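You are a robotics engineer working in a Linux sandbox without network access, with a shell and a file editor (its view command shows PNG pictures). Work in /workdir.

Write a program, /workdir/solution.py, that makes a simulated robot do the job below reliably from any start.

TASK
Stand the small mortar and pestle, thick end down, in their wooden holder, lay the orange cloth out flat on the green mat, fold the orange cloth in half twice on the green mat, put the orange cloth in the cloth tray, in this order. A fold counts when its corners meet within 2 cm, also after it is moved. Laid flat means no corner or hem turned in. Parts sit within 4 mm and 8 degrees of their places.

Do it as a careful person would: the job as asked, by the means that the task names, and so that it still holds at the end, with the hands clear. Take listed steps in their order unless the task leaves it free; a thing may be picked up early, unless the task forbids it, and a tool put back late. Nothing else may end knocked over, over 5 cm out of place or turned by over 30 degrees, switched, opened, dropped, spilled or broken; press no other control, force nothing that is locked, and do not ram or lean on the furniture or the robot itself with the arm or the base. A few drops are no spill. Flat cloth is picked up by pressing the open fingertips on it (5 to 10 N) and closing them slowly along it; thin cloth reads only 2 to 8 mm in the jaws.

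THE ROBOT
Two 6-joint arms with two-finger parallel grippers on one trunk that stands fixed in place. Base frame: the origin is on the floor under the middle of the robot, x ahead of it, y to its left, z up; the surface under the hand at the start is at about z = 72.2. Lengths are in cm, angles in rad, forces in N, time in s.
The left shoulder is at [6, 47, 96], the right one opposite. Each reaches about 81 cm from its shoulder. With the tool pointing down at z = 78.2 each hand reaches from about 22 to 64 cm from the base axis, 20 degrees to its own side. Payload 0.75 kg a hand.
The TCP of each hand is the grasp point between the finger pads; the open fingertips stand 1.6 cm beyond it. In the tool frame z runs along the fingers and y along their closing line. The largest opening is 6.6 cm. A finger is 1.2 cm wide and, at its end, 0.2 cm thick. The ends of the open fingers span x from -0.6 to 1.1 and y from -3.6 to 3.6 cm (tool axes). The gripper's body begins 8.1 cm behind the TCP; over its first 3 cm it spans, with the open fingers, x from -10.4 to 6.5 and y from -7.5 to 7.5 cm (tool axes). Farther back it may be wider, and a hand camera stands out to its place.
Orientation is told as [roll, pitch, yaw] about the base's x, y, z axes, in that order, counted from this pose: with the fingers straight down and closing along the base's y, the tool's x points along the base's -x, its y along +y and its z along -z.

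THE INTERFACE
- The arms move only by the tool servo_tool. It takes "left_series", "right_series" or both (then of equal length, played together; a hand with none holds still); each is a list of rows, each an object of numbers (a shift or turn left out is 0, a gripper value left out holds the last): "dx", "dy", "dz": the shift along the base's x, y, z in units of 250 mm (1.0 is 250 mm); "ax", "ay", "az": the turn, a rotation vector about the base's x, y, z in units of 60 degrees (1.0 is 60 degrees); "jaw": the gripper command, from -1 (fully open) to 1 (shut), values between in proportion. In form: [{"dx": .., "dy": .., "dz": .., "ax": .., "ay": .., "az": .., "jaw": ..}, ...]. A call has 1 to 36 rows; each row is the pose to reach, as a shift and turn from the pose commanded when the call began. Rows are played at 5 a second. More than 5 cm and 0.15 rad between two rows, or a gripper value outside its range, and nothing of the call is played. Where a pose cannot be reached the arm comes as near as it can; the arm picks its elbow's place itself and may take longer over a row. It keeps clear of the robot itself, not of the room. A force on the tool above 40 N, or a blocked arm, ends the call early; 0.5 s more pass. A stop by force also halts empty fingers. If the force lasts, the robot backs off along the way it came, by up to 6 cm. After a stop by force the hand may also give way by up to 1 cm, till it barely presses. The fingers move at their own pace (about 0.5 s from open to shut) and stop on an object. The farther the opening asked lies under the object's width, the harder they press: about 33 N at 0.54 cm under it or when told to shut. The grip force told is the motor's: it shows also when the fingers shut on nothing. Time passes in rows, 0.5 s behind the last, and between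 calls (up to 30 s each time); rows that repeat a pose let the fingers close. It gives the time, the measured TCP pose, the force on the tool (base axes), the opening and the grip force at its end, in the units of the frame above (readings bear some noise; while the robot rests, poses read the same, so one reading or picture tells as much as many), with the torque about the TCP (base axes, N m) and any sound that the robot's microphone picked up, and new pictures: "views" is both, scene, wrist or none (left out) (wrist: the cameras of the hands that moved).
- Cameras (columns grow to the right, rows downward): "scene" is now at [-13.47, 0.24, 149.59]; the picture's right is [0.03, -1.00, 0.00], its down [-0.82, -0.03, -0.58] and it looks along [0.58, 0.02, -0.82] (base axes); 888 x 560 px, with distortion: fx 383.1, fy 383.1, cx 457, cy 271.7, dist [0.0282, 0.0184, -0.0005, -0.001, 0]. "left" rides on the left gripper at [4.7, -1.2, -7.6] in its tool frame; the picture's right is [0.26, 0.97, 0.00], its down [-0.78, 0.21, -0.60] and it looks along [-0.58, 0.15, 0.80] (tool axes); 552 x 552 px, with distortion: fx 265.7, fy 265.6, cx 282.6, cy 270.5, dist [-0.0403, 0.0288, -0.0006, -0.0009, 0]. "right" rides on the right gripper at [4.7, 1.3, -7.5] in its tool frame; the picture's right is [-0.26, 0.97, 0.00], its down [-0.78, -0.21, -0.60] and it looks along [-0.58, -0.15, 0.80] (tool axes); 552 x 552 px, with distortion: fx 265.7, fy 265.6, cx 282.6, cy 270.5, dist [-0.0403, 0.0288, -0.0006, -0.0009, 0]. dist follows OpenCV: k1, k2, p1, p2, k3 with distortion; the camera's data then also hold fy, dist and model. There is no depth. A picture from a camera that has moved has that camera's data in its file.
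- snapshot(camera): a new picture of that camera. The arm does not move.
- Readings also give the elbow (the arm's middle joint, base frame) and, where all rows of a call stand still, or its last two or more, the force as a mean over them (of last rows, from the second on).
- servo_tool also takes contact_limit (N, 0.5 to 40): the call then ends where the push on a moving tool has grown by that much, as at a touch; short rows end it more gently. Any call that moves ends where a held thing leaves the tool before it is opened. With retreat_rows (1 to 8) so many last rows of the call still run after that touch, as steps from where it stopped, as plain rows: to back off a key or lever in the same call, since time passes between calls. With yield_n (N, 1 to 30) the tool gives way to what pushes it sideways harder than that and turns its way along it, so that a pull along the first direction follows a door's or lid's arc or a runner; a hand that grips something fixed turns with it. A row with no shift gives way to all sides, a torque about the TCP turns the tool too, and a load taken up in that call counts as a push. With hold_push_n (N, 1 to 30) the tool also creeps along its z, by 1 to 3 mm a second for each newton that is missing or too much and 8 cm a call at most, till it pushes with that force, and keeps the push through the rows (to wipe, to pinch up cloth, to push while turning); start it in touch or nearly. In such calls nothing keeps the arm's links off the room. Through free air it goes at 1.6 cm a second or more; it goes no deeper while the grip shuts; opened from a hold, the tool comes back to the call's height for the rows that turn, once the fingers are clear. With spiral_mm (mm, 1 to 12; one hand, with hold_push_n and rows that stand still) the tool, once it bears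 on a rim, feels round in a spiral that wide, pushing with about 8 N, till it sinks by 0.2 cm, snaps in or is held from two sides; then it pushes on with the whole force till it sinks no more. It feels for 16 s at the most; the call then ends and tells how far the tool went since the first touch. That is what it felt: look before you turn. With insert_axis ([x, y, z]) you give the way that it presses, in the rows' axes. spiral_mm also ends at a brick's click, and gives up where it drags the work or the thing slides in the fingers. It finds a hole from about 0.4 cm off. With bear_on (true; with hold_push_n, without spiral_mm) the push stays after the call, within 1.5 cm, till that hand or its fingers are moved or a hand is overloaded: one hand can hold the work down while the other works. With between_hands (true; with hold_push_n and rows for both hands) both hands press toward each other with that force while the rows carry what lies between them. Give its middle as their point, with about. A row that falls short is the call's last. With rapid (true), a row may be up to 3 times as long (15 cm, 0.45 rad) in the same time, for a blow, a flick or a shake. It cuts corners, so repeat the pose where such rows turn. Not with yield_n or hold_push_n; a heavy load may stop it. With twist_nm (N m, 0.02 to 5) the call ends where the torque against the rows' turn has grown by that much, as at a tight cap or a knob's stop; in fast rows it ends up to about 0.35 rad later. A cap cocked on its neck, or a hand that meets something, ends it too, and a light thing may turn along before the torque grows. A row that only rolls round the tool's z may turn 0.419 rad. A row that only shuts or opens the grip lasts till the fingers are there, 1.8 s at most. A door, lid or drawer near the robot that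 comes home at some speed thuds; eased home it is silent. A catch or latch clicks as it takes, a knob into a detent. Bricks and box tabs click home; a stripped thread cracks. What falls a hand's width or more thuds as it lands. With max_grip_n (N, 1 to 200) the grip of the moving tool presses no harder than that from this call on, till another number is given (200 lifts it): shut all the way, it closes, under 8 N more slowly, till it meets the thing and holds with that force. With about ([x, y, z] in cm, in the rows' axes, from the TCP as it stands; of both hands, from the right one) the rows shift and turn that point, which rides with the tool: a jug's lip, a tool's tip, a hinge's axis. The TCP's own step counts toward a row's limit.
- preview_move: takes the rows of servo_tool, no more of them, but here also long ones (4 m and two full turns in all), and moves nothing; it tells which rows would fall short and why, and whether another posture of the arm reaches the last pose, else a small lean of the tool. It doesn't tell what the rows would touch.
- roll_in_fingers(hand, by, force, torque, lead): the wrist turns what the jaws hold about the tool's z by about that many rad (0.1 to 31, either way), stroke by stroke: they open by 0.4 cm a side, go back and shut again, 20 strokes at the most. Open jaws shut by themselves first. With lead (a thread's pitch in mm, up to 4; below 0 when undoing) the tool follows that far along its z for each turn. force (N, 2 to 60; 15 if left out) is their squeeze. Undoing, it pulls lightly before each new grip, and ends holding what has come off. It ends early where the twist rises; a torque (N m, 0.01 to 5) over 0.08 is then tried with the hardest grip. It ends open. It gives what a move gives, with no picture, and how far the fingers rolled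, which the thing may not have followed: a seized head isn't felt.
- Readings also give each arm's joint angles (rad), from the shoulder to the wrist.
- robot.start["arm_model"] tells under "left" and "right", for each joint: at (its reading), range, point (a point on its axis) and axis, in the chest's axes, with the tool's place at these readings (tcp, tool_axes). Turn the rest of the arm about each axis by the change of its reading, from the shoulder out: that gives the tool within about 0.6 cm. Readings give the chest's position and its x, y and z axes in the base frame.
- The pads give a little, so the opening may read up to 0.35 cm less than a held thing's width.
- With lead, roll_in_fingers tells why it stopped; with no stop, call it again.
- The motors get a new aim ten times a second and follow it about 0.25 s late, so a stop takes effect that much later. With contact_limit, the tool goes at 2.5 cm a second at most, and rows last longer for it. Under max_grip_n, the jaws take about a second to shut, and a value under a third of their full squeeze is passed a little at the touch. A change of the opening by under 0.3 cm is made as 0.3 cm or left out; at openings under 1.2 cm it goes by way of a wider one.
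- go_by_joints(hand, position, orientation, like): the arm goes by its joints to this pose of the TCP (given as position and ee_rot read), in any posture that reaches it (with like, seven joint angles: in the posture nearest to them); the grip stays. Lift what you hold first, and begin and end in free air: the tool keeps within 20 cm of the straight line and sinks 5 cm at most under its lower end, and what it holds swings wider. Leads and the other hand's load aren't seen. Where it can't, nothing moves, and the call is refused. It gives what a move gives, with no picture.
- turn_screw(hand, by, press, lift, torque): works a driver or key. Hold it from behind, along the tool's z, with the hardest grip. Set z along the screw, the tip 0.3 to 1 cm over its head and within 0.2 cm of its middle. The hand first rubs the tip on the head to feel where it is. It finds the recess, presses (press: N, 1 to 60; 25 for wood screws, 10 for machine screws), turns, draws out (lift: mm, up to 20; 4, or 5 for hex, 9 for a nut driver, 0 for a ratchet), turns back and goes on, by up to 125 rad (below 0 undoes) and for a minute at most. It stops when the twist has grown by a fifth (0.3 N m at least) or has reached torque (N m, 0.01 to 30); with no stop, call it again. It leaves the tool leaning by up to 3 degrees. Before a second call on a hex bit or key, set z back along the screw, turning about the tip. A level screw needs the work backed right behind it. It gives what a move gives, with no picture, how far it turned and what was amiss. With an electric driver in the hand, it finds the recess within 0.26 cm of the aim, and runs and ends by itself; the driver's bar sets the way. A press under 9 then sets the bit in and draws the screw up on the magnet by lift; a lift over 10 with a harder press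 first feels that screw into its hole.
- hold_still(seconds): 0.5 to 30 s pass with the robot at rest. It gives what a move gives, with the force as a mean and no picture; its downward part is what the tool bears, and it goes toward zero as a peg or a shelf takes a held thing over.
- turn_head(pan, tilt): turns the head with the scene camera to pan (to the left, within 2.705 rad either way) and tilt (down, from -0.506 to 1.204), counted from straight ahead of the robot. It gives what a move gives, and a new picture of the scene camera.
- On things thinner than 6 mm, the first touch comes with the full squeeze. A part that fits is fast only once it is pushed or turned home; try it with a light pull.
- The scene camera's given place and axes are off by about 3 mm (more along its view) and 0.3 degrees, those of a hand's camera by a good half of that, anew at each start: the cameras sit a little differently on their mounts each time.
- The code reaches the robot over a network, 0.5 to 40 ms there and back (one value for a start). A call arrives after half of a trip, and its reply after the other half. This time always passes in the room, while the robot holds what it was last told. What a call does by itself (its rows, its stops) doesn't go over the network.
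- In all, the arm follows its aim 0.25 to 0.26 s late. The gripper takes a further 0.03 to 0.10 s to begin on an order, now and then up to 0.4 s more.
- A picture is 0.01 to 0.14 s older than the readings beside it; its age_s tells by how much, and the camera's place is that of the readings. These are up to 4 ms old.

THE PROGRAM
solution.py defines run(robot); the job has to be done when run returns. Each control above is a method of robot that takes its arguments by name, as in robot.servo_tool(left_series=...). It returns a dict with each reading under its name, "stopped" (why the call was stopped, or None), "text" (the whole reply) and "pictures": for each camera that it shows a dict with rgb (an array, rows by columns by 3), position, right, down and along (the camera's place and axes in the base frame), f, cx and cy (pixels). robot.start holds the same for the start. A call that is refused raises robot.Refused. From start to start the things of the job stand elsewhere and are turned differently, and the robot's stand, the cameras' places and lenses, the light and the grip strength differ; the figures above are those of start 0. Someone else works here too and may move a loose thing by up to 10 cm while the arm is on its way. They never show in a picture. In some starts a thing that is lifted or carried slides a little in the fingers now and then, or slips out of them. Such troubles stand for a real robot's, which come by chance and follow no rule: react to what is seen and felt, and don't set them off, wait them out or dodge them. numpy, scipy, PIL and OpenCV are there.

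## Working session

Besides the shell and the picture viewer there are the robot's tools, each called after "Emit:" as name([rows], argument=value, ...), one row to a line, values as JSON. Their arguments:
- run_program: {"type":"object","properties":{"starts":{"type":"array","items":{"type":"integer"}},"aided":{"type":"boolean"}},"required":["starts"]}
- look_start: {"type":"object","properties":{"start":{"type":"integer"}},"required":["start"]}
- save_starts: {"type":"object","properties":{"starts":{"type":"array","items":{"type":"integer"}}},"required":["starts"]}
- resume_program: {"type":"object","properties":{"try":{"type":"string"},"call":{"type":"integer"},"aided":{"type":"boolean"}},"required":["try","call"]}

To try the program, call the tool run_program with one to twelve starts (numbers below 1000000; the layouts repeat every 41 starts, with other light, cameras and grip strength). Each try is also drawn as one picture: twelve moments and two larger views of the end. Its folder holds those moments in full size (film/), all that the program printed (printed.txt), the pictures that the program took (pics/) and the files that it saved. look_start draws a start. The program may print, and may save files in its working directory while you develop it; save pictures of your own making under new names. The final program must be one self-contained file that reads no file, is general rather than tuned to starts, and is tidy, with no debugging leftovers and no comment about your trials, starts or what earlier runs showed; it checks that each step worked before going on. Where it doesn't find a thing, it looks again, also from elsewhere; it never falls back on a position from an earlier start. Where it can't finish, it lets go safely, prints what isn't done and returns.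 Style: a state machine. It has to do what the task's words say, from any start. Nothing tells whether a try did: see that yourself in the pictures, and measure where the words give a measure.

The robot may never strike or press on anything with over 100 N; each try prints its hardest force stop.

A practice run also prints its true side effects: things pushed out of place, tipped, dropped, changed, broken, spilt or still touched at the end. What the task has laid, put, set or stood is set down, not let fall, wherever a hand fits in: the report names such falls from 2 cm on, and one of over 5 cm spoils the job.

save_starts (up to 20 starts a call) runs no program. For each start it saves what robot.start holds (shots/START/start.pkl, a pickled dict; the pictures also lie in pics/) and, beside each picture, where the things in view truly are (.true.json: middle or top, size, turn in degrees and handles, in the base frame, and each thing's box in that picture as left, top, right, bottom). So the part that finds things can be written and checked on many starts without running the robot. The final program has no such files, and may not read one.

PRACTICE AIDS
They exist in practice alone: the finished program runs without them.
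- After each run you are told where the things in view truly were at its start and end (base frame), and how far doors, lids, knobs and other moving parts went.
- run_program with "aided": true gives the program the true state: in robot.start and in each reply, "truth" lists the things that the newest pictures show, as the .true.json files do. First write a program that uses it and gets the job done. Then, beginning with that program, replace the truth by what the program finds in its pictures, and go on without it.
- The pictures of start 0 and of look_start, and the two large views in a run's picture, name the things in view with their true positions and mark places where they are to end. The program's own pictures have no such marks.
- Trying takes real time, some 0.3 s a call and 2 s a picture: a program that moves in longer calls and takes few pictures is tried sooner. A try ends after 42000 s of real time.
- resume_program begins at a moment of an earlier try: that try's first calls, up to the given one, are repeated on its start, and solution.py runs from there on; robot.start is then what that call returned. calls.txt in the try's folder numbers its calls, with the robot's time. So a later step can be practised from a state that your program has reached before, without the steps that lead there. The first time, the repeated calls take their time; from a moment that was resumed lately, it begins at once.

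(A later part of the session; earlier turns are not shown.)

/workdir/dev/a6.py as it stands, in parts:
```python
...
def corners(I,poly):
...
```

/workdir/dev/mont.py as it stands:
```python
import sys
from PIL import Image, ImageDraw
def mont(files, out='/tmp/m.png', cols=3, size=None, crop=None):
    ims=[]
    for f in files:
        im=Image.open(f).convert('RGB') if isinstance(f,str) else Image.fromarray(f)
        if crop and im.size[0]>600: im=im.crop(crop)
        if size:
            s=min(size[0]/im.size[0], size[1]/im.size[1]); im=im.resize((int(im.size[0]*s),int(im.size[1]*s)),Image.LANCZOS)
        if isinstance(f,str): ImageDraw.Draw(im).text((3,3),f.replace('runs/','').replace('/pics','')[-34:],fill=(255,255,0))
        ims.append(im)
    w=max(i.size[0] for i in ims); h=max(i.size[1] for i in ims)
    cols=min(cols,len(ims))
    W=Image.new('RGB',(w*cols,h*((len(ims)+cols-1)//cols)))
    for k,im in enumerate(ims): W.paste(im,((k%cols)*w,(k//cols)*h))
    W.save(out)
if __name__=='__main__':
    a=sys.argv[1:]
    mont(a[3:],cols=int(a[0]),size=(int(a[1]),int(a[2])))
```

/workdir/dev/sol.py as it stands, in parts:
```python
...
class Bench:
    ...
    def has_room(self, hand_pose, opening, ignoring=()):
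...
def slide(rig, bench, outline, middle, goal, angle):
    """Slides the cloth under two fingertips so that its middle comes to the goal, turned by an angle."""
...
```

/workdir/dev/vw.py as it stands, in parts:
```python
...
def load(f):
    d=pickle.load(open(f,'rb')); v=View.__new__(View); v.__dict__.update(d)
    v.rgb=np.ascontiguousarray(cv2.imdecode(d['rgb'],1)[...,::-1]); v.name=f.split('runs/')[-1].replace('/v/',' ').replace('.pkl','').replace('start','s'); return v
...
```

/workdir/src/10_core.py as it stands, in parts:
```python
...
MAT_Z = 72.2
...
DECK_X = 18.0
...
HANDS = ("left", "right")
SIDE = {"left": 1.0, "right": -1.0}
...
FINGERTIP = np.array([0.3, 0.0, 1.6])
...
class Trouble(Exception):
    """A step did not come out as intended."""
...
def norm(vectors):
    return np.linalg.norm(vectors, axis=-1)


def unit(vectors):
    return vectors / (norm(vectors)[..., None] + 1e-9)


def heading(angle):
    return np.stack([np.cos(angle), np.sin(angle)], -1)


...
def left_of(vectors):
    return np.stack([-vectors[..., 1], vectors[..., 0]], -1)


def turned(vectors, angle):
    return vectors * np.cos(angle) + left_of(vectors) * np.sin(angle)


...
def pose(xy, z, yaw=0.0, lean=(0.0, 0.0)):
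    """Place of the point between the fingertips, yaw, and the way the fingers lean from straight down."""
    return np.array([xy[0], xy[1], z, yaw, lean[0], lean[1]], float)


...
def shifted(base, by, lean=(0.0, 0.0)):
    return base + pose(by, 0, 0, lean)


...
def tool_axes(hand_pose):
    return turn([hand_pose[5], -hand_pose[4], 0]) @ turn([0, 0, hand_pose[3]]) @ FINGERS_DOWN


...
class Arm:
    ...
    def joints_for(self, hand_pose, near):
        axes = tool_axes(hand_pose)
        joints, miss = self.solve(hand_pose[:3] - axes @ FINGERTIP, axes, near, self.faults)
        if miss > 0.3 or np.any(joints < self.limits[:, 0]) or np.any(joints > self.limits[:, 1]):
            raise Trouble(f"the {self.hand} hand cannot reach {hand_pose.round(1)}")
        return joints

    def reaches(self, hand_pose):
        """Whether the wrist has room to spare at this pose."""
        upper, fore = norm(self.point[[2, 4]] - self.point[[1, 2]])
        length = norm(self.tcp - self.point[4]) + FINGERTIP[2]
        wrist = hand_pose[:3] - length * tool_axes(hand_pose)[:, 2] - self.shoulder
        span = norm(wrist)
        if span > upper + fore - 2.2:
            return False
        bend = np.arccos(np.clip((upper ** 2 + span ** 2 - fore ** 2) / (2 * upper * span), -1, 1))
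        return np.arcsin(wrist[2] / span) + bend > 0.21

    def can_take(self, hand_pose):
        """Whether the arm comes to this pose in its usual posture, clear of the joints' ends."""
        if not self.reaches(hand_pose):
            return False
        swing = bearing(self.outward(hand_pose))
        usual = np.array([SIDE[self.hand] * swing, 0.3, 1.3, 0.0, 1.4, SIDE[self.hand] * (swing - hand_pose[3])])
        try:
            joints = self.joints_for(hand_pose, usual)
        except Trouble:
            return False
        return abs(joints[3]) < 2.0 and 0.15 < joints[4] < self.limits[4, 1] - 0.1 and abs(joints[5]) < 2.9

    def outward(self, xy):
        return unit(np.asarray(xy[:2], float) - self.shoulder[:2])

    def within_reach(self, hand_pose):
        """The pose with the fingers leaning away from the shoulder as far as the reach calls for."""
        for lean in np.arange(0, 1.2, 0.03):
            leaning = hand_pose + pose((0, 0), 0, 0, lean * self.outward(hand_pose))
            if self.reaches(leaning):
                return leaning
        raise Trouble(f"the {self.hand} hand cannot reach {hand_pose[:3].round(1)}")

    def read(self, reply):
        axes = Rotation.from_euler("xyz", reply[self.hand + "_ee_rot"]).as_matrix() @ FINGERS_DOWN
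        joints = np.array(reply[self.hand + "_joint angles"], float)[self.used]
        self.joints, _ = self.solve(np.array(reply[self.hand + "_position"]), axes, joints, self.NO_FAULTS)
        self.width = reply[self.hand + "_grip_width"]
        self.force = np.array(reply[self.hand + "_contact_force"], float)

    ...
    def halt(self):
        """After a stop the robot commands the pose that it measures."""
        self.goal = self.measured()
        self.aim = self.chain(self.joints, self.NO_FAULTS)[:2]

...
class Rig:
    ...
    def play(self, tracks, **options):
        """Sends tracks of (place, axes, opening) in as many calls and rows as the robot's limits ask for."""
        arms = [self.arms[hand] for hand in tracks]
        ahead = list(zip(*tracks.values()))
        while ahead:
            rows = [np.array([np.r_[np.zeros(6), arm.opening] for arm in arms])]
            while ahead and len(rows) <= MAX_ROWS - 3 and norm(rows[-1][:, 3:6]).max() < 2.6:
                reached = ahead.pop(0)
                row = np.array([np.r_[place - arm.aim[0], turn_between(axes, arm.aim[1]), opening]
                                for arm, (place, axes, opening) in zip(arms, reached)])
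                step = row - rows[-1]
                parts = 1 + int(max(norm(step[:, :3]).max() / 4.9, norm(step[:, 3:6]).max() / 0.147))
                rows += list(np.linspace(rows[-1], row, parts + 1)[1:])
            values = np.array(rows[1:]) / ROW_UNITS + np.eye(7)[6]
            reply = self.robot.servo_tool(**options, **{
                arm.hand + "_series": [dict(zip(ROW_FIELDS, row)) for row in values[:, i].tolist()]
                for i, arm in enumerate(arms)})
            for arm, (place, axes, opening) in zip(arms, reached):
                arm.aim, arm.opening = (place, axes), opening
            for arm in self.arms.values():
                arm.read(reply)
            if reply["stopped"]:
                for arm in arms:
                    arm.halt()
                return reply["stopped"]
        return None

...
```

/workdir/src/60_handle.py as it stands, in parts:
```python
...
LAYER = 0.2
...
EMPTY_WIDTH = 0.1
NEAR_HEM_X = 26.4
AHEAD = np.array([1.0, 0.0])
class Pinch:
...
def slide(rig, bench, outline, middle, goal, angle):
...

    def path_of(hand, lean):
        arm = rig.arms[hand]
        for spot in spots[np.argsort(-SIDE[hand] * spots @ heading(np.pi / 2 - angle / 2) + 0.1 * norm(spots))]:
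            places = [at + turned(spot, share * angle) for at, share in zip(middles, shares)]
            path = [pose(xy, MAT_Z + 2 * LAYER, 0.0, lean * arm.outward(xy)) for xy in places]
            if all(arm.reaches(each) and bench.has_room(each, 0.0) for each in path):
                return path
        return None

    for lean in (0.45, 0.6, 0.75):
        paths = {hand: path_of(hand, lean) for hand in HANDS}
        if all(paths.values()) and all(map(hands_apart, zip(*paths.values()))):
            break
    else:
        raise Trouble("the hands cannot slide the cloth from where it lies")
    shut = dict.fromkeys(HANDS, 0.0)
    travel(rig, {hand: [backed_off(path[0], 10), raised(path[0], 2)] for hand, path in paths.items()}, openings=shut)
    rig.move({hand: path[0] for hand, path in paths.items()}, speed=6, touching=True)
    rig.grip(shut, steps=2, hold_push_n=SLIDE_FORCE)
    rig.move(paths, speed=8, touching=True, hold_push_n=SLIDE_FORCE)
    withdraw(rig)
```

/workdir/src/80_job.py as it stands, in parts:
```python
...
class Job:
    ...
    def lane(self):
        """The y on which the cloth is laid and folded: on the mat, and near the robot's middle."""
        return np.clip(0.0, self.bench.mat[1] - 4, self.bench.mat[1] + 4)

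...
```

```bash
cd /workdir; cat src/80_job.py; cat dev/harness.py dev/xcal.py dev/xcloth.py dev/xjob.py dev/e12.py dev/build.sh
```

```text
# ---------------------------------------------------------------- the job

class Job:
    """The state machine: each state is a method that returns the next state."""

    def __init__(self, robot):
        self.rig = Rig(robot)
        self.bench = None
        self.outline = None
        self.last_held = []

    def see_cloth(self, z=MAT_Z + LAYER):
        withdraw(self.rig)
        self.outline = cloth_outline(self.rig.look("scene"), self.bench, z=z)
        if self.outline is None:
            raise Trouble("the cloth is not in sight")
        return self.outline

    def lane(self):
        """The y on which the cloth is laid and folded: on the mat, and near the robot's middle."""
        return np.clip(0.0, self.bench.mat[1] - 4, self.bench.mat[1] + 4)

    def judge_cloth(self):
        outline = self.see_cloth()
        if area_of(outline) > 0.9 * CLOTH_SIDE ** 2:
            corners = rectangle_of(outline)
            if side_lengths(corners).min() > CLOTH_SIDE - 1 and depth_inside(outline, corners).min() > -1.2:
                return self.fold_once
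        return self.spread if self.last_held and area_of(outline) > 0.36 * CLOTH_SIDE ** 2 else self.draw_out

    def draw_out(self):
        """Hangs the cloth from one tip and draws it out across the mat."""
        rig, bench, outline = self.rig, self.bench, self.outline
        angles = inner_angles(outline)
        behind = np.mean(self.last_held, 0) if self.last_held else outline.mean(0)
        choices = []
        for i in tips_of(outline):
            for way in (1, -1):
                along = unit(outline[(i + 16 * way) % len(outline)] - outline[i])
                pinch = corner_pinch("left", outline[i], angles[i], along, -way * left_of(along), 2.0, 0.15)
                if pinch.fits(rig, bench):
                    choices.append((4 * angles[i] - norm(outline[i] - behind) + 3 * pinch.lean + along[1], pinch))
        if not choices:
            raise Trouble("no tip of the cloth is within reach")
        pinch = min(choices, key=lambda choice: choice[0])[1]
        aim_at_tips(rig, bench, [pinch])
        take_hems(rig, [pinch])
        start = np.array([41.0, max(bench.mat[1] - 17, -14.0)])
        above = (pinch.spot + start) / 2
        carry(rig, {"left": [raised(pinch.closing(0.0), 4), pose(0.6 * pinch.spot + 0.4 * above, 95, -0.6)]})
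        carry(rig, {"left": [pose(above, 113, -0.3), pose(start, 113, 0.0)]}, speed=18)
        carry(rig, {"left": [pose(start + (0, gone), MAT_Z + 1.2 + left, 0.0) for gone, left in laying_curve(46, 38)]})
        self.last_held = [rig.arms["left"].goal[:2]]
        drop_hems(rig, ["left"], left_of(AHEAD), pinch.bite)
        return self.judge_cloth

    def spread(self):
        """Hangs the cloth from both ends of the side that looks most like a hem, and lays it on the mat."""
        rig, bench = self.rig, self.bench

        def doubt(side):
            ends, angles, bulge = side
            extra = norm(ends[1] - ends[0]) - CLOTH_SIDE
            same = len(self.last_held) == 2 and all(norm(ends - held).min() < 6 for held in self.last_held)
            return max(-0.1 * extra, 0.15 * extra) + 0.8 * np.abs(angles - 1.6).sum() + 0.4 * bulge + 2 * same

        side = min(straight_sides(self.outline), key=doubt, default=None)
        if side is None or doubt(side) > 3.5:
            return self.draw_out
        ends, angles, _ = side
        out = -left_of(unit(ends[1] - ends[0]))
        pinches = side_pinches(rig, bench, ends, angles, 1.8, 0.1)
        if pinches is None:
            middle = self.outline.mean(0)
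            facing, hem_x = (np.pi, NEAR_HEM_X + 1.5) if out[0] < 0.35 else (0.0, 52.0)
            angle = wrap(facing - bearing(out))
            slide(rig, bench, self.outline, middle, (hem_x, self.lane() + 3) - turned(ends.mean(0) - middle, angle), angle)
            self.last_held = self.last_held[:1]
            return self.judge_cloth
        aim_at_tips(rig, bench, pinches)
        take_hems(rig, pinches)
        angle = wrap(-bearing(out), np.pi)
        middle = (pinches[0].spot + pinches[1].spot) / 2

        def through(stations):
            return {pinch.hand: [pinch.posed(xy + turned(pinch.spot - middle, share * angle), z,
                                             lean * np.sign(out[0]), share * angle) for xy, z, lean, share in stations]
                    for pinch in pinches}

        centre = np.array([34.0, self.lane()])
        start = np.array([max(21.0, bench.mat[0] - MAT_HALF[0] + 1), self.lane()])
        run = NEAR_HEM_X + CLOTH_SIDE - pinches[0].bite - start[0] + np.clip(bench.mat[0] - 38, 0, 1)
        carry(rig, through([(middle - out, MAT_Z + 4, 0, 0), ((middle + centre) / 2, 92, 0, 0.5)]))
        carry(rig, through([(centre, 106, 0, 1), (start, 104, 0, 1)]))
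        carry(rig, through([(start + (gone, 0), MAT_Z + 1.1 + left, 0.3 * gone / run, 1)
                            for gone, left in laying_curve(run, 28)]))
        self.last_held = [rig.arms[hand].goal[:2] for hand in HANDS]
        drop_hems(rig, HANDS, AHEAD, pinches[0].bite)
        return self.judge_cloth

    def line_up(self):
        """Slides the flat or once folded cloth till its long sides run ahead from the near hem's place."""
        for _ in range(4):
            corners = rectangle_of(self.outline)
            lengths, angle = side_lengths(corners), -bearing(forward_of(corners))
            if lengths[0] < 0.8 * lengths[1]:
                angle -= np.copysign(np.pi / 2, angle)
            goal = np.array([NEAR_HEM_X + 0.3 + CLOTH_SIDE / 2, self.lane()])
            off = corners.mean(0) - goal
            if abs(angle) < 0.06 and -0.5 < off[0] < 1.2 and abs(off[1]) < 2:
                return corners
            slide(self.rig, self.bench, self.outline, corners.mean(0), goal, angle)
            self.see_cloth()
        raise Trouble("the cloth does not slide into place")

    def fold(self, bite, tilt, inset, layers):
        """Takes the near hem over to the far one."""
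        rig, bench = self.rig, self.bench
        corners = self.line_up()
        ahead = forward_of(corners)
        pinches = side_pinches(rig, bench, corners[[3, 0]], [np.pi / 2] * 2, bite, tilt, inset)
        if pinches is None:
            raise Trouble("the near hem is out of reach")
        aim_at_tips(rig, bench, pinches)
        take_hems(rig, pinches)
        run = CLOTH_SIDE - 2 * bite
        top = MAT_Z + layers * LAYER

        def through(stations):
            return {pinch.hand: [pinch.posed(pinch.spot + ahead * run * share, top + height, -lean)
                                 for share, height, lean in stations] for pinch in pinches}

        carry(rig, through([(0.04, 2.5, tilt), (0.2, 7.5, tilt)]), speed=10)
        for pinch in pinches:
            rig.look(pinch.hand)
        carry(rig, through([(0.35, 11, 0.1), (0.5, 12.5, 0.2), (0.75, 9.5, 0.3)]), speed=12)
        targets = np.array([tip_near(rig.look(pinch.hand), bench, corners[2 if pinch.hand == "left" else 1])
                            for pinch in pinches])
        misses = targets - [pinch.tip + CLOTH_SIDE * ahead for pinch in pinches]
        for pinch, miss in zip(pinches, misses):
            pinch.spot = pinch.spot + ahead * (miss @ ahead) + left_of(ahead) * (misses.mean(0) @ left_of(ahead))
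        carry(rig, through([(0.92, 4.2, 0.35), (1.0, 0.8 + layers * LAYER, 0.35)]), speed=10)
        for pinch in pinches:
            rig.look(pinch.hand)
        drop_hems(rig, HANDS, ahead, bite)

    def fold_once(self):
        self.fold(1.8, 0.08, 1.4, 1)
        self.see_cloth()
        return self.fold_again

    def fold_again(self):
        self.fold(2.4, 0.15, 2.0, 2)
        self.see_cloth()
        return self.put_in_tray

    def put_in_tray(self):
        """Turns the packet's fold toward the tray and draws the packet over the rim by it."""
        rig, bench = self.rig, self.bench
        tray, _, half, rim = bench.boxes["tray"]
        corners = rectangle_of(self.outline)
        slide(rig, bench, self.outline, corners.mean(0), np.array([tray[0], self.lane() - 2]),
              np.pi / 2 - bearing(forward_of(corners)))
        corners = rectangle_of(self.see_cloth())
        along = forward_of(corners)
        out = -left_of(along)
        pinch = corner_pinch("right", corners[0], np.pi / 2, along, out, 2.6, 0.35, side_lengths(corners)[0] / 2)
        if not pinch.fits(rig, bench):
            raise Trouble("the folded cloth is out of reach")
        aim_at_tips(rig, bench, [pinch])
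        take_hems(rig, [pinch])
        angle = -bearing(along)
        carry(rig, {"right": [pinch.posed(pinch.spot, MAT_Z + 3, -0.5),
                              pinch.posed(tray + (0, half[1] + 5), rim + 3.5, -0.7, angle)]}, speed=8)
        rig.look("right")
        carry(rig, {"right": [pinch.posed(tray + (0, -3), rim + 2.5, -0.7, angle)]}, speed=8)
        rig.look("right")
        carry(rig, {"right": [pinch.posed(tray + (0, -6), rim + 1, -0.65, angle),
                              pinch.posed(tray + (0, -6), rim - 1, -0.55, angle)]}, speed=6)
        rig.look("right")
        rig.move({"right": pinch.posed(tray + (0, -6.3), rim - 0.8, -0.55, angle)}, openings={"right": 2.2})
        travel(rig, {"right": pinch.posed(tray + (0, -10), rim + 2.5, -0.6, angle)}, speed=6)
        self.see_cloth()
        return None



# ---- development harness
import pickle as _pk, time as _tm, os as _os, glob as _gl, builtins as _bi, traceback as _tb
np.set_printoptions(precision=2, suppress=True, linewidth=200)
class Spy:
    def __init__(s, robot):
        s._r=robot; s.start=robot.start; s.Refused=robot.Refused; s.n=0; s.last=robot.start; s.truth=robot.start.get('truth')
        s.f=open('log.txt','w'); s.t0=_tm.time(); _os.makedirs('v',exist_ok=True); s.rig=None
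    def say(s,*a):
        _bi.print(f"[{s.n} t={s.last.get('time_s',0):.0f} r={_tm.time()-s.t0:.0f}]",*a,file=s.f,flush=True)
    def __getattr__(s,name):
        def call(**kw):
            s.n+=1
            rep=getattr(s._r,name)(**kw); s.last={**s.last,'truth':None,**rep}
            if rep.get('truth'): s.truth=rep['truth']
            if rep.get('stopped'): s.say('STOPPED',rep['stopped'])
            for l in rep['text'].split('\n'):
                if not l.startswith(('taken','stopped in','stops so','time_s','left_','right_','chest','head','left joints','right joints')) and l.strip(): s.say('TEXT',l[:200])
            with open('trace.txt','a') as f:
                _bi.print(s.n,name,rep.get('time_s'),*[f"| {h[0]} {rep.get(h+'_position')} F{rep.get(h+'_contact_force')} w{rep.get(h+'_grip_width')}" for h in HANDS if h+'_series' in kw],kw.get('camera',''),file=f)
            return rep
        return call
    def thing(s,name):
        return next((t for t in (s.truth or []) if name in t['name']),None)
SPY=None
def say(*a):
    if SPY: SPY.say(*a)
_look=Rig.look
def _spy_look(self,camera):
    v=_look(self,camera)
    d=dict(v.__dict__); d['rgb']=cv2.imencode('.png',v.rgb[...,::-1],[cv2.IMWRITE_PNG_COMPRESSION,1])[1]
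    d['truth']=SPY.last.get('truth'); d['hands']={h:(a.measured(),a.width) for h,a in self.arms.items()}
    _pk.dump(d,open(f'v/{SPY.n:03d}_{camera}.pkl','wb'))
    return v
Rig.look=_spy_look
class _P(_pk.Pickler):
    def persistent_id(s,o):
        if isinstance(o,Spy): return 'SPY'
        if isinstance(o,type) and globals().get(o.__name__) is o and o.__module__==Rig.__module__: return o.__name__
class _U(_pk.Unpickler):
    def persistent_load(s,k): return globals()[k]
def _key(rep): return '%s_%s_%s'%(*[ '%.0f'%sum(x*w for x,w in zip(rep[h+'_position'],(1,1,1))) for h in HANDS], '%.3f'%rep['head pan, tilt'][0])
def checkpoint(obj,tag):
    _os.makedirs('ck',exist_ok=True)
    _P(open(f'ck/{SPY.n:03d}.pkl','wb')).dump(obj); say('checkpoint',tag)
def restore(path):
    return _U(open(path,'rb')).load()
def run(robot):
    global SPY
    SPY=Spy(robot)
    try: main(SPY)
    except Exception:
        say(_tb.format_exc()); _bi.print(_tb.format_exc()[-600:])
    say('end')
def park_pose(hand): return parked(hand)
def calibrate(robot):
    rig=Rig(robot)
    robot.turn_head(pan=0.05, tilt=0.85)
    rig.move({h:park_pose(h) for h in HANDS})
    mat=find_mat(rig.look('scene')); say('mat',mat)
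    cal=Calibration(rig,mat)
    near=[(30,24,99,-0.7,0.0),(44,26,88,-1.9,0.0),(28,24,87,-0.6,0.25)]
    over=[(28,2,100,0.1,0.0),(40,6,98,-1.7,0.0),(30,0,88,-0.2,0.3)]
    for first in HANDS:
        for a,b in zip(over,near):
            goals={}
            for h,(x,y,z,yaw,lean) in ((first,a),(OTHER[first],b)):
                xy=(x,mat[1]/2+(y+(6 if h!=first else 0))*SIDE[h]); goals[h]=rig.arms[h].within_reach(pose(xy,z,yaw*SIDE[h],lean*rig.arms[h].outward(xy)))
            rig.move(goals); rig.wait(0.5)
            say([(h,cal.add(h,rig.look(h)),(rig.arms[h].measured()-goals[h]).round(2)) for h in HANDS])
    t=_tm.process_time(); say('fit',cal.fit(),cal.mat,_tm.process_time()-t)
    for h in HANDS: say(h,np.degrees(rig.arms[h].faults[:6]),rig.arms[h].faults[6:])
    rig.move({h:park_pose(h) for h in HANDS})
    return rig,cal
def ctruth(robot):
    t=robot.thing('orange cloth'); return (t['own_corners'],t.get('lies_open'),t.get('top_z')) if t else None
def make_bench(mat):
    b=Bench(mat)
    b.boxes['tray']=(mat[:2]+(3.5,-32.5),0,(10.3,10.5),74.5)
    b.boxes['holder']=(mat[:2]+(-13.5,-31.5),0,(4,8.5),80)
    return b
START=int(_os.getcwd().split('start')[-1].split('_')[0])
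import functools as _ft
def _short(x):
    if isinstance(x,np.ndarray): return x.round(2).ravel().tolist() if x.size<13 else f'<{len(x)}>'
    if isinstance(x,(list,tuple)): return [_short(y) for y in x]
    if isinstance(x,dict): return {k:_short(y) for k,y in x.items()}
    if isinstance(x,(float,np.floating)): return round(float(x),2)
    if isinstance(x,Pinch): return ('P',x.hand[0],_short(x.spot),_short(x.out),_short(x.lean))
    if isinstance(x,(Rig,Bench,View,Job)): return ''
    return getattr(x,'__name__',x)
def _watch(name,after=None):
    f=globals()[name]
    def g(*a,**k):
        r=f(*a,**k); say(' ',name,*[_short(x) for x in a if not isinstance(x,dict)],'->',_short(r),after(a) if after else ''); return r
    globals()[name]=g
_ws=lambda a:[x.width for x in a[0].arms.values()]
_watch('tip_near'); _watch('slide'); _watch('take_hems',lambda a:(_ws(a),[_short((x.measured()-x.goal)[:3]) for x in a[0].arms.values()])); _watch('carry',_ws)
_see=Job.see_cloth
def _see2(self,*a,**k):
    o=_see(self,*a,**k); m=''
    try: c=rectangle_of(o); m=_short([side_lengths(c),depth_inside(o,c)])
    except Exception: pass
    say('LOOK',round(area_of(o)),m,ctruth(SPY)); return o
Job.see_cloth=_see2
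def drive(job,state,limit=99,until=()):
    for k in range(limit):
        if state is None: return
        checkpoint((job,state.__name__),state.__name__)
        if state.__name__ in until: return
        try: state=state()
        except Trouble as e:
            say('TROUBLE',e); job.rig.look('scene')
            job.rig.grip(dict.fromkeys(HANDS,4)); state=job.judge_cloth
def main(robot):
    job=Job.__new__(Job)
    job.rig,bench,job.last_held=restore('/workdir/runs/013_start16/ck/018.pkl'); job.bench=make_bench(bench.mat)
    job.see_cloth(); drive(job,job.fold_again,2)
#!/bin/bash
# build.sh [experiment files...]: development solution.py
cd /workdir; cat src/*.py dev/harness.py "$@" > solution.py; cat src/*.py > dev/sol.py; python3 -m py_compile solution.py; date
```

View /workdir/start0/pics/000_scene.png

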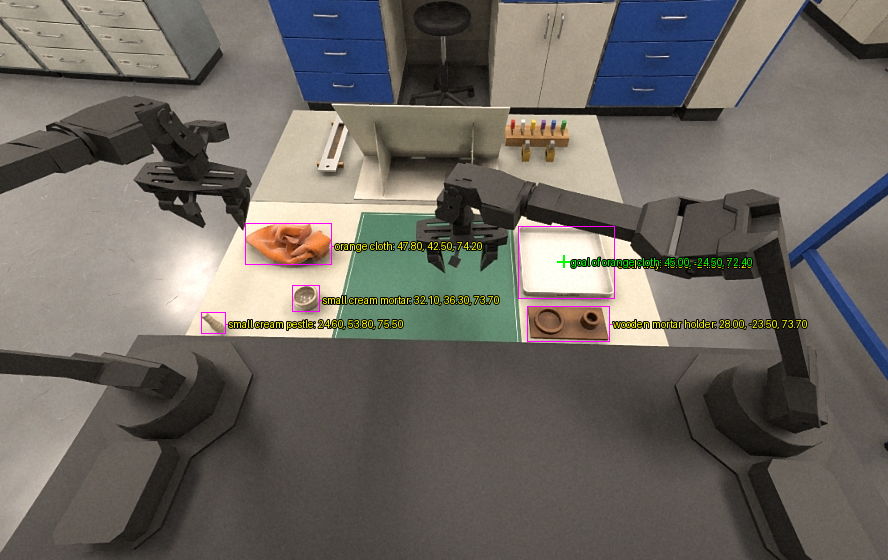

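```bash
cd /workdir; cat runs/017_start16/log.txt | cut -c1-400; cat dev/vw.py dev/top.py dev/tips.py dev/lg; cat shots/0/pics/*scene*.true.json | head -120
```

```text
[1 t=146 r=1] LOOK 517 [[16.6, 32.0, 15.93, 31.84], [-0.39, -0.61, 0.01, -0.6]] ([[27.9, -19.1, 72.5], [26.9, -18.1, 72.6], [27.7, 12.5, 72.6], [27.9, 12.4, 72.3]], 0.52, 73.9)
[1 t=146 r=1] checkpoint fold_again
[5 t=154 r=15] TEXT right hand out of reach, approached as far as the arm can: row 7 (row 7: the arm can't take that pose from this posture; short by 0.5 cm and 0.0 rad)
[6 t=157 r=20]   slide   <383> [36.34, -3.95] [41.7, 0.0] -1.54 -> None 
[7 t=157 r=21] LOOK 517 [[16.46, 31.96, 15.92, 32.24], [-0.58, -0.73, -0.11, -0.65]] ([[23.5, -12.8, 72.4], [23.2, -11.5, 72.5], [38.2, 15.3, 72.5], [38.3, 15.2, 72.3]], 0.52, 73.8)
[12 t=170 r=43]   slide   <380> [38.54, -2.94] [41.7, 0.0] -1.07 -> None 
[13 t=170 r=44] LOOK 504 [[32.01, 16.08, 31.99, 15.73], [-1.15, -0.45, -0.54, -0.56]] ([[24.8, 8.1, 72.5], [25.8, 9.0, 72.5], [56.3, 8.8, 72.4], [56.1, 8.7, 72.3]], 0.5, 73.8)
[13 t=170 r=44] TROUBLE the near hem is out of reach
[15 t=172 r=46] checkpoint judge_cloth
[16 t=172 r=46] LOOK 504 [[32.0, 16.08, 32.0, 15.73], [-1.15, -0.45, -0.54, -0.56]] ([[24.8, 8.1, 72.5], [25.8, 9.0, 72.5], [56.3, 8.8, 72.4], [56.1, 8.7, 72.3]], 0.5, 73.8)
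[16 t=172 r=46] end
import sys,pickle,glob,os
sys.path.insert(0,'/workdir/dev')
from sol import *
import sol
from mont import mont
np.set_printoptions(precision=2, suppress=True, linewidth=200)
def load(f):
    d=pickle.load(open(f,'rb')); v=View.__new__(View); v.__dict__.update(d)
    v.rgb=np.ascontiguousarray(cv2.imdecode(d['rgb'],1)[...,::-1]); v.name=f.split('runs/')[-1].replace('/v/',' ').replace('.pkl','').replace('start','s'); return v
def views(run,pat='*'): return [load(f) for f in sorted(glob.glob(f'/workdir/runs/{run}/v/{pat}.pkl'))]
def thing(v,name): return next((t for t in (v.truth or []) if name in t['name']),None)
def pt(u): return tuple(int(round(float(a))) for a in np.clip(u,-5000,5000))
def shown(v,im=None,mark=True):
    im=v.rgb.copy() if im is None else im
    t=thing(v,'orange cloth')
    if t and mark:
        for i,u in enumerate(v.pixels(t['own_corners'])): cv2.circle(im,pt(u),2 if v.tool is None else 4,[(255,0,0),(0,0,255),(255,255,255),(255,0,255)][i],1)
    if v.tool is None:
        c=v.pixels([40,0,84]); r=v.focal[0]*0.42
        im=cv2.getRectSubPix(im,(int(2*r),int(2*r)),tuple(map(float,c))); im=cv2.resize(im,(552,552),interpolation=cv2.INTER_CUBIC)
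    cv2.putText(im,v.name,(4,540),0,0.7,(255,255,0),2); return im
if __name__=='__main__':
    cols,size=int(sys.argv[1]),int(sys.argv[2])
    vs=[v for a in sys.argv[3:] for v in views(*a.split(':'))]
    mont([shown(v) for v in vs],cols=cols,size=(size,size))
# top.py scale run.. : top-down scene views at every LOOK
from vw import *
import re
def topview(v,c=(40,10),half=(22,36),s=4,z=72.4,mark=True):
    xs=c[0]+half[0]-np.arange(int(2*half[0]*s))/s; ys=c[1]+half[1]-np.arange(int(2*half[1]*s))/s
    G=np.stack(np.meshgrid(xs,ys,[z],indexing='ij'),-1)[:,:,0]
    im=np.ascontiguousarray(sample(v.rgb,v.pixels(G),cv2.INTER_CUBIC))
    f=lambda p:pt(((ys[0]-p[1])*s,(xs[0]-p[0])*s))
    t=thing(v,'orange cloth')
    if t and mark:
        for i,p in enumerate(t['own_corners']): cv2.circle(im,f(p),3,[(255,0,0),(0,0,255),(0,0,0),(255,0,255)][i],-1 if s<7 else 1)
    return im,f
def centre(v):
    b=Bench(np.array([39.,0,0])); m=find_mat(v)
    if m is not None: b.mat=m
    b.boxes['holder']=(b.mat[:2]+(-13.5,-31.5),0,(4,8.5),80)
    o=cloth_outline(v,b); return (40,0) if o is None else (41,(o[:,1].min()+o[:,1].max())/2)
if __name__=='__main__':
    s=float(sys.argv[1]); cols=int(sys.argv[2]); ims=[]
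    for d in [d for a in sys.argv[3:] for d in sorted(glob.glob('/workdir/runs/'+a),key=lambda d:int(d.split('start')[-1]))]:
        ns=[int(m) for m in re.findall(r'\[(\d+) t=[^\]]*\] '+os.environ.get('TAG','LOOK'),open(d+'/log.txt').read())]
        for k,n in list(enumerate(ns))[int(os.environ.get('FROM',1)):]:
            fs=[f for f in sorted(glob.glob(d+'/v/*_scene.pkl')) if int(f.split('/')[-1].split('_')[0])<=n]
            v=load(fs[-1]); im,f=topview(v,centre(v),(21,23),s); cv2.putText(im,f"{d.split('start')[-1]}.{k}",(2,12),0,0.45,(255,255,0),1); ims.append(im)
    mont(ims,cols=cols)
# tips.py cols size half run:pat.. : crops round the fingertips, upright
from vw import *
cols,size,half=map(int,sys.argv[1:4]); ims=[]
for v in [v for a in sys.argv[4:] for v in views(*a.split(':'))]:
    if v.tool is None: ims.append(shown(v)); continue
    im=v.rgb.copy(); t=thing(v,'orange cloth')
    if t:
        for i,u in enumerate(v.pixels(t['own_corners'])): cv2.circle(im,pt(u),3,[(255,0,0),(0,0,255),(255,255,255),(255,0,255)][i],1)
    c=v.pixels(v.tool[0]+v.tool[1]@FINGERTIP)
    im=np.ascontiguousarray(cv2.getRectSubPix(im,(2*half,int(1.6*half)),tuple(map(float,c)))[::-1,::-1]); cv2.putText(im,v.name,(2,12),0,0.4,(255,255,0),1); ims.append(im)
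mont(ims,cols=cols,size=(size,int(size*0.8)))
#!/bin/bash
# lg RUN [pattern]
for d in /workdir/runs/$1; do echo "== $(basename $d)"; grep -E "${2:-.}" $d/log.txt | sed -E 's/np.float64//g; s/array//g; s/ +/ /g; s/[()]//g' | cut -c1-${3:-220}; done
{"time_s": 0.0, "things": [{"name": "small cream mortar", "centre": [32.1, 36.3, 73.7], "size": [5.6, 5.6, 3.4], "yaw": 0.0, "tilt": 0, "foot_top_z": [72.0, 75.4], "box": [292, 285, 319, 311]}, {"name": "small cream pestle", "centre": [24.6, 53.8, 75.5], "size": [2.0, 2.0, 7.0], "yaw": 50.0, "tilt": 0, "foot_top_z": [72.0, 79.0], "box": [201, 312, 225, 333]}, {"name": "orange cloth", "centre": [47.8, 42.5, 74.2], "corners": [[49.3, 56.4, 72.1], [43.7, 35.2, 75.7], [47.3, 33.1, 76.9], [54.5, 52.3, 73.3]], "top_z": 79.6, "own_corners": [[53.9, 39.0, 72.4], [45.2, 35.8, 72.1], [47.1, 39.7, 79.6], [51.4, 54.2, 72.1]], "lies_open": 0.23, "box": [245, 223, 331, 264]}, {"name": "green mat", "top": [41.5, 8.0, 72.2], "size": [42.0, 40.0], "yaw": -90.0}, {"name": "cloth tray", "top": [45.0, -24.5, 72.4], "size": [20.2, 19.7], "yaw": -90.0}, {"name": "wooden mortar holder", "centre": [28.0, -23.5, 73.7], "size": [17.0, 8.0, 3.4], "yaw": -90.0, "tilt": 0, "foot_top_z": [72.0, 75.4], "box": [527, 306, 609, 341]}, {"name": "cloth tray", "centre": [45.0, -24.5, 73.2], "size": [21.0, 20.5, 2.5], "yaw": -90.0, "tilt": 0, "foot_top_z": [72.0, 74.5], "box": [518, 226, 614, 298]}]}
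```

```bash
cd /workdir; cat runs/017_start16/trace.txt | cut -c1-250; cd dev; cat > /tmp/t.py <<'E'
from vw import *
import pickle
class U(pickle.Unpickler):
    def persistent_load(s,k): return None if k=='SPY' else getattr(sol,k)
job,_=U(open('/workdir/runs/017_start16/ck/001.pkl','rb')).load()
rig=job.rig
got={}
def fake(paths,**k):
    if k.get('hold_push_n'): got.update(paths); raise SystemExit
rig.move=fake; rig.grip=lambda *a,**k:None
try: slide(rig,job.bench,job.outline,np.array([36.34,-3.95]),np.array([41.7,0]),-1.54)
except SystemExit: pass
for h,p in got.items():
    a=rig.arms[h]; j=a.joints
    print(a.limits.T)
    for e in p:
        j=a.joints_for(e,j); print(h,e,j,a.faults[:6])
E
python3 /tmp/t.py 2>&1 | tail -30 || true; PYTHONPATH=/workdir/dev python3 /tmp/t.py
```

```text
1 snapshot None scene
2 servo_tool 149.4 | l [30.53, 9.49, 75.37] F[-2.5, 4.5, 3.5] w0.0 | r [40.64, -18.18, 76.24] F[-5.2, -5.5, 4.8] w0.0 
3 servo_tool 150.7 | l [30.73, 9.23, 73.39] F[-3.3, 5.7, 6.2] w0.0 | r [40.99, -17.59, 74.32] F[-6.2, -3.9, 7.1] w0.0 
4 servo_tool 151.6 | l [30.76, 9.19, 73.38] F[-2.8, 5.2, 6.7] w0.0 | r [41.04, -17.55, 74.3] F[-6.0, -5.3, 7.2] w0.0 
5 servo_tool 153.6 | l [38.99, 10.94, 73.47] F[-5.1, 4.2, 7.4] w0.0 | r [37.08, -16.49, 74.36] F[7.9, 2.8, 3.4] w0.0 
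6 servo_tool 157.3 | l [13.66, 49.05, 99.24] F[0.0, -1.1, -3.9] w0.0 | r [35.63, -53.59, 99.79] F[-7.1, 2.0, -4.1] w0.0 
7 snapshot None scene
8 servo_tool 161.4 | l [39.19, 12.42, 75.22] F[-4.2, 4.7, 3.4] w0.0 | r [37.15, -17.79, 76.18] F[-4.3, -4.3, 4.0] w0.0 
9 servo_tool 162.7 | l [39.53, 11.66, 73.49] F[-4.9, 4.3, 5.3] w0.0 | r [36.99, -16.82, 74.45] F[-4.1, -4.5, 4.6] w0.0 
10 servo_tool 163.6 | l [39.74, 11.48, 73.44] F[-6.2, 4.8, 7.1] w0.0 | r [36.99, -16.79, 74.33] F[-5.1, -4.4, 5.2] w0.0 
11 servo_tool 166.8 | l [53.99, 6.32, 73.45] F[-8.7, 9.1, 6.5] w0.0 | r [29.38, -5.2, 74.22] F[-3.7, -7.6, 5.4] w0.0 
12 servo_tool 170.5 | l [27.57, 44.89, 99.67] F[6.1, -0.5, 0.6] w0.0 | r [28.49, -42.01, 99.72] F[1.0, 0.4, -5.8] w0.0 
13 snapshot None scene
14 snapshot None scene
15 servo_tool 171.6 | l [27.51, 44.97, 99.78] F[7.2, -1.0, 0.7] w4.0 | r [28.53, -42.0, 99.79] F[-0.8, 0.6, -6.0] w4.0 
16 snapshot None scene
Traceback (most recent call last):
  File "/tmp/t.py", line 1, in <module>
    from vw import *
ModuleNotFoundError: No module named 'vw'Traceback (most recent call last):
  File "/tmp/t.py", line 1, in <module>
    from vw import *
  File "/workdir/dev/vw.py", line 3, in <module>
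    from sol import *
  File "/workdir/dev/sol.py", line 1, in <module>
    import cv2
ModuleNotFoundError: No module named 'cv2'
```

```bash
cd /workdir/dev; sed -i '1i import sys; sys.path.insert(0,"/workdir/dev")' /tmp/t.py; python3 /tmp/t.py; echo $PYTHONPATH
```

```text
[[-3.05 -1.82  0.03 -3.05 -1.83 -3.05]
 [ 3.05  1.22  3.11  3.05  2.2   3.05]]
left [31.29  7.76 72.6   0.    0.24 -0.38] [ 1.    0.6   1.99 -0.05  0.17  0.96] [-0.   -0.01 -0.    0.07 -0.05  0.02]
left [35.32  9.32 72.6   0.    0.28 -0.36] [ 0.91  0.62  1.94 -0.06  0.19  0.88] [-0.   -0.01 -0.    0.07 -0.05  0.02]
left [39.48 10.05 72.6   0.    0.3  -0.33] [ 0.83  0.66  1.85 -0.06  0.25  0.81] [-0.   -0.01 -0.    0.07 -0.05  0.02]
left [43.55  9.95 72.6   0.    0.32 -0.32] [ 0.78  0.72  1.72 -0.07  0.32  0.76] [-0.   -0.01 -0.    0.07 -0.05  0.02]
left [47.32  9.06 72.6   0.    0.33 -0.3 ] [ 0.74  0.79  1.55 -0.07  0.41  0.72] [-0.   -0.01 -0.    0.07 -0.05  0.02]
left [50.6   7.5  72.6   0.    0.34 -0.3 ] [ 0.73  0.89  1.35 -0.07  0.52  0.7 ] [-0.   -0.01 -0.    0.07 -0.05  0.02]
left [53.25  5.41 72.6   0.    0.34 -0.3 ] [ 0.72  0.99  1.13 -0.07  0.63  0.7 ] [-0.   -0.01 -0.    0.07 -0.05  0.02]
[[-3.05 -1.82  0.03 -3.05 -1.83 -3.05]
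 [ 3.05  1.22  3.11  3.05  2.2   3.05]]
right [ 41.09 -17.44  72.6    0.     0.34   0.29] [0.69 0.58 2.02 0.11 0.09 0.71] [ 0.01 -0.    0.   -0.06 -0.01 -0.07]
right [ 38.4  -17.55  72.6    0.     0.33   0.3 ] [0.73 0.54 2.11 0.16 0.04 0.7 ] [ 0.01 -0.    0.   -0.06 -0.01 -0.07]
right [ 35.64 -16.72  72.6    0.     0.31   0.32] [0.79 0.52 2.16 0.36 0.01 0.57] [ 0.01 -0.    0.   -0.06 -0.01 -0.07]
right [ 33.04 -14.97  72.6    0.     0.29   0.34] [ 0.86  0.51  2.18  0.05 -0.    0.94] [ 0.01 -0.    0.   -0.06 -0.01 -0.07]
right [ 30.83 -12.37  72.6    0.     0.26   0.37] [0.94 0.52 2.16 0.33 0.02 0.75] [ 0.01 -0.    0.   -0.06 -0.01 -0.07]
right [29.22 -9.04 72.6   0.    0.23  0.38] [1.01 0.55 2.08 0.16 0.06 0.99] [ 0.01 -0.    0.   -0.06 -0.01 -0.07]
right [28.36 -5.16 72.6   0.    0.21  0.4 ] [1.07 0.6  1.96 0.1  0.13 1.11] [ 0.01 -0.    0.   -0.06 -0.01 -0.07]
```

```bash
cd /workdir; python3 - <<'E'
import re
p='src/10_core.py'; s=open(p).read()
old=s[s.index("    def reaches(self"):s.index("    def can_take")]
new='''    def reaches(self, hand_pose):
        """Whether the arm is neither stretched, nor at the shoulder's end, nor straight at the wrist in this pose."""
        upper, fore = norm(self.point[[2, 4]] - self.point[[1, 2]])
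        fingers = tool_axes(hand_pose)[:, 2]
        wrist = hand_pose[:3] - (norm(self.tcp - self.point[4]) + FINGERTIP[2]) * fingers - self.shoulder
        span = norm(wrist)
        if span > upper + fore - 2.2:
            return False
        rise = np.arcsin(wrist[2] / span)
        rise += np.arccos(np.clip((upper ** 2 + span ** 2 - fore ** 2) / (2 * upper * span), -1, 1))
        forearm = unit(wrist - upper * np.r_[np.cos(rise) * unit(wrist[:2]), np.sin(rise)])
        across = np.r_[left_of(unit(wrist[:2])), 0]
        return rise > 0.21 and np.cross(across, forearm) @ fingers + 0.6 * abs(across @ fingers) > 0.2

'''
s=s.replace(old,new)
old=s[s.index("    def within_reach"):s.index("    def read(self")]
new='''    def within_reach(self, hand_pose):
        """The pose with the fingers leaning away from the shoulder, or toward it, as far as the reach calls for."""
        for lean in sorted(0.03 * np.arange(-25, 40), key=abs):
            leaning = shifted(hand_pose, (0, 0), lean * self.outward(hand_pose))
            if self.reaches(leaning):
                return leaning
        raise Trouble(f"the {self.hand} hand cannot reach {hand_pose[:3].round(1)}")

'''
s=s.replace(old,new)
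s=s.replace('''            if reply["stopped"]:
                for arm in arms:
                    arm.halt()
                return reply["stopped"]
''','''            if reply["stopped"] or "out of reach" in reply["text"]:
                for arm in arms:
                    arm.halt()
                return reply["stopped"] or "a hand fell short"
''')
open(p,'w').write(s)
p='src/60_handle.py'; s=open(p).read()
old=s[s.index("    def path_of(hand, lean)"):s.index("    shut = dict.fromkeys")]
new='''    def path_of(hand, lean):
        arm = rig.arms[hand]
        for spot in spots[np.argsort(-SIDE[hand] * spots @ heading(np.pi / 2 - angle / 2) + 0.1 * norm(spots))]:
            places = np.array([at + turned(spot, share * angle) for at, share in zip(middles, shares)])
            if norm(places - arm.shoulder[:2]).max() < 67 and places[:, 0].min() > DECK_X + 5:
                path = [arm.within_reach(pose(xy, MAT_Z + 2 * LAYER, 0.0, (0, -lean * SIDE[hand]))) for xy in places]
                if all(bench.has_room(each, 0.0) for each in path):
                    return path
        return None

    for lean in (0.2, 0.45, 0.7):
        paths = {hand: path_of(hand, lean) for hand in HANDS}
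        if all(paths.values()) and all(map(hands_apart, zip(*paths.values()))):
            break
    else:
        raise Trouble("the hands cannot slide the cloth from where it lies")
'''
s=s.replace(old,new).replace("NEAR_HEM_X = 26.4","NEAR_HEM_X = 26.6")
open(p,'w').write(s)
p='src/80_job.py'; s=open(p).read()
old=s[s.index("            goal = np.array([NEAR_HEM_X + 0.3"):s.index("            slide(self.rig, self.bench, self.outline, corners.mean(0), goal, angle)")]
new='''            goal = np.array([NEAR_HEM_X + 0.9 + lengths.max() / 2, self.lane()])
            off = corners.mean(0) - goal
            if abs(angle) < 0.08 and corners[:, 0].min() > NEAR_HEM_X and off[0] < 1.2 and abs(off[1]) < 2:
                return corners
'''
s=s.replace(old,new)
open(p,'w').write(s)
E
dev/build.sh dev/xcal.py dev/xcloth.py dev/xjob.py dev/e12.py; python3 /tmp/t.py
```

```text
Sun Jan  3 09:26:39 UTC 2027
[[-3.05 -1.82  0.03 -3.05 -1.83 -3.05]
 [ 3.05  1.22  3.11  3.05  2.2   3.05]]
left [31.29  4.96 72.6   0.    0.   -0.2 ] [0.98 0.73 1.62 0.12 0.7  0.82] [-0.   -0.01 -0.    0.07 -0.05  0.02]
left [34.61  6.61 72.6   0.    0.   -0.2 ] [0.9  0.74 1.59 0.13 0.73 0.73] [-0.   -0.01 -0.    0.07 -0.05  0.02]
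left [38.1   7.61 72.6   0.    0.   -0.2 ] [0.83 0.78 1.51 0.13 0.78 0.67] [-0.   -0.01 -0.    0.07 -0.05  0.02]
left [41.6   7.94 72.6   0.    0.   -0.2 ] [0.78 0.84 1.39 0.13 0.85 0.62] [-0.   -0.01 -0.    0.07 -0.05  0.02]
left [44.92  7.61 72.6   0.    0.   -0.2 ] [0.74 0.92 1.22 0.12 0.94 0.6 ] [-0.   -0.01 -0.    0.07 -0.05  0.02]
left [47.92  6.71 72.6   0.    0.   -0.2 ] [0.71 1.02 1.   0.11 1.06 0.6 ] [-0.   -0.01 -0.    0.07 -0.05  0.02]
left [50.45  5.32 72.6   0.    0.   -0.2 ] [0.7  1.16 0.72 0.1  1.2  0.62] [-0.   -0.01 -0.    0.07 -0.05  0.02]
[[-3.05 -1.82  0.03 -3.05 -1.83 -3.05]
 [ 3.05  1.22  3.11  3.05  2.2   3.05]]
right [ 41.09 -17.44  72.6    0.     0.     0.2 ] [0.62 0.67 1.73 0.34 0.65 0.47] [ 0.01 -0.    0.   -0.06 -0.01 -0.07]
right [ 38.4  -17.55  72.6    0.     0.     0.2 ] [0.65 0.62 1.83 0.36 0.59 0.48] [ 0.01 -0.    0.   -0.06 -0.01 -0.07]
right [ 35.64 -16.72  72.6    0.     0.     0.2 ] [0.71 0.59 1.9  0.37 0.54 0.53] [ 0.01 -0.    0.   -0.06 -0.01 -0.07]
right [ 33.04 -14.97  72.6    0.     0.     0.2 ] [0.79 0.57 1.93 0.36 0.51 0.61] [ 0.01 -0.    0.   -0.06 -0.01 -0.07]
right [ 30.83 -12.37  72.6    0.     0.     0.2 ] [0.88 0.58 1.91 0.33 0.51 0.72] [ 0.01 -0.    0.   -0.06 -0.01 -0.07]
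right [29.22 -9.04 72.6   0.    0.    0.2 ] [0.96 0.61 1.84 0.29 0.54 0.84] [ 0.01 -0.    0.   -0.06 -0.01 -0.07]
right [28.36 -5.16 72.6   0.    0.    0.2 ] [1.02 0.67 1.71 0.25 0.59 0.94] [ 0.01 -0.    0.   -0.06 -0.01 -0.07]
```

Emit:
resume_program(try="013_start16", call=82, aided=true)

```text
start 16: the program ran to its end; ended at 161 s after 10 calls; force stops 0; side effects: none; picture: runs/018_start16/film.png
truly, at the start (base frame, cm): small cream mortar middle [24.8, 31.3, 73.7], turned -21.0 degrees; small cream pestle middle [26.2, 41.0, 75.5], turned 66.0 degrees; orange cloth middle [40.8, 33.9, 74.3], its own corners [[47.3, 31.9, 72.1], [40.1, 25.5, 72.1], [39.6, 29.5, 78.6], [41.8, 47.0, 72.2]], 22% lying open; green mat top [36.5, -2.0, 72.2], turned -90.0 degrees; cloth tray top [40.0, -34.5, 72.4], turned -90.0 degrees
truly, at the end (base frame, cm): small cream mortar middle [24.8, 31.3, 73.7], turned -21.0 degrees; small cream pestle middle [26.2, 41.0, 75.5], turned 66.0 degrees; orange cloth middle [42.5, 1.7, 72.5], its own corners [[26.6, 7.2, 72.5], [27.6, 8.1, 72.5], [55.7, 11.5, 72.3], [55.3, 11.6, 72.3]], 48% lying open; green mat top [36.5, -2.0, 72.2], turned -90.0 degrees; cloth tray top [40.0, -34.5, 72.4], turned -90.0 degrees; wooden mortar holder middle [23.0, -33.5, 73.7], turned -90.0 degrees; cloth tray middle [40.0, -34.5, 73.2], turned -90.0 degrees
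```

```bash
cd /workdir; dev/lg '018*' . 330; cd dev; FROM=0 python3 top.py 7 3 '018*'
```

```text
== 018_start16
[1 t=146 r=1] LOOK 517 [[16.6, 32.0, 15.93, 31.84], [-0.39, -0.61, 0.01, -0.6]] [[27.9, -19.1, 72.5], [26.9, -18.1, 72.6], [27.7, 12.5, 72.6], [27.9, 12.4, 72.3]], 0.52, 73.9
[1 t=146 r=1] checkpoint fold_again
[6 t=159 r=26] slide <383> [36.34, -3.95] [43.5, 0.0] -1.54 -> None 
[7 t=159 r=27] LOOK 478 [[32.64, 14.56, 30.04, 16.18], [-1.4, -0.9, 0.0, -0.46]] [[26.6, 7.2, 72.5], [27.6, 8.1, 72.5], [55.7, 11.5, 72.3], [55.3, 11.6, 72.3]], 0.48, 74.4
[7 t=159 r=27] TROUBLE the hands cannot slide the cloth from where it lies
[9 t=161 r=29] checkpoint judge_cloth
[10 t=161 r=30] LOOK 478 [[32.64, 14.56, 30.03, 16.18], [-1.39, -0.9, 0.0, -0.45]] [[26.6, 7.2, 72.5], [27.6, 8.1, 72.5], [55.7, 11.5, 72.3], [55.3, 11.6, 72.3]], 0.48, 74.4
[10 t=161 r=30] end
```

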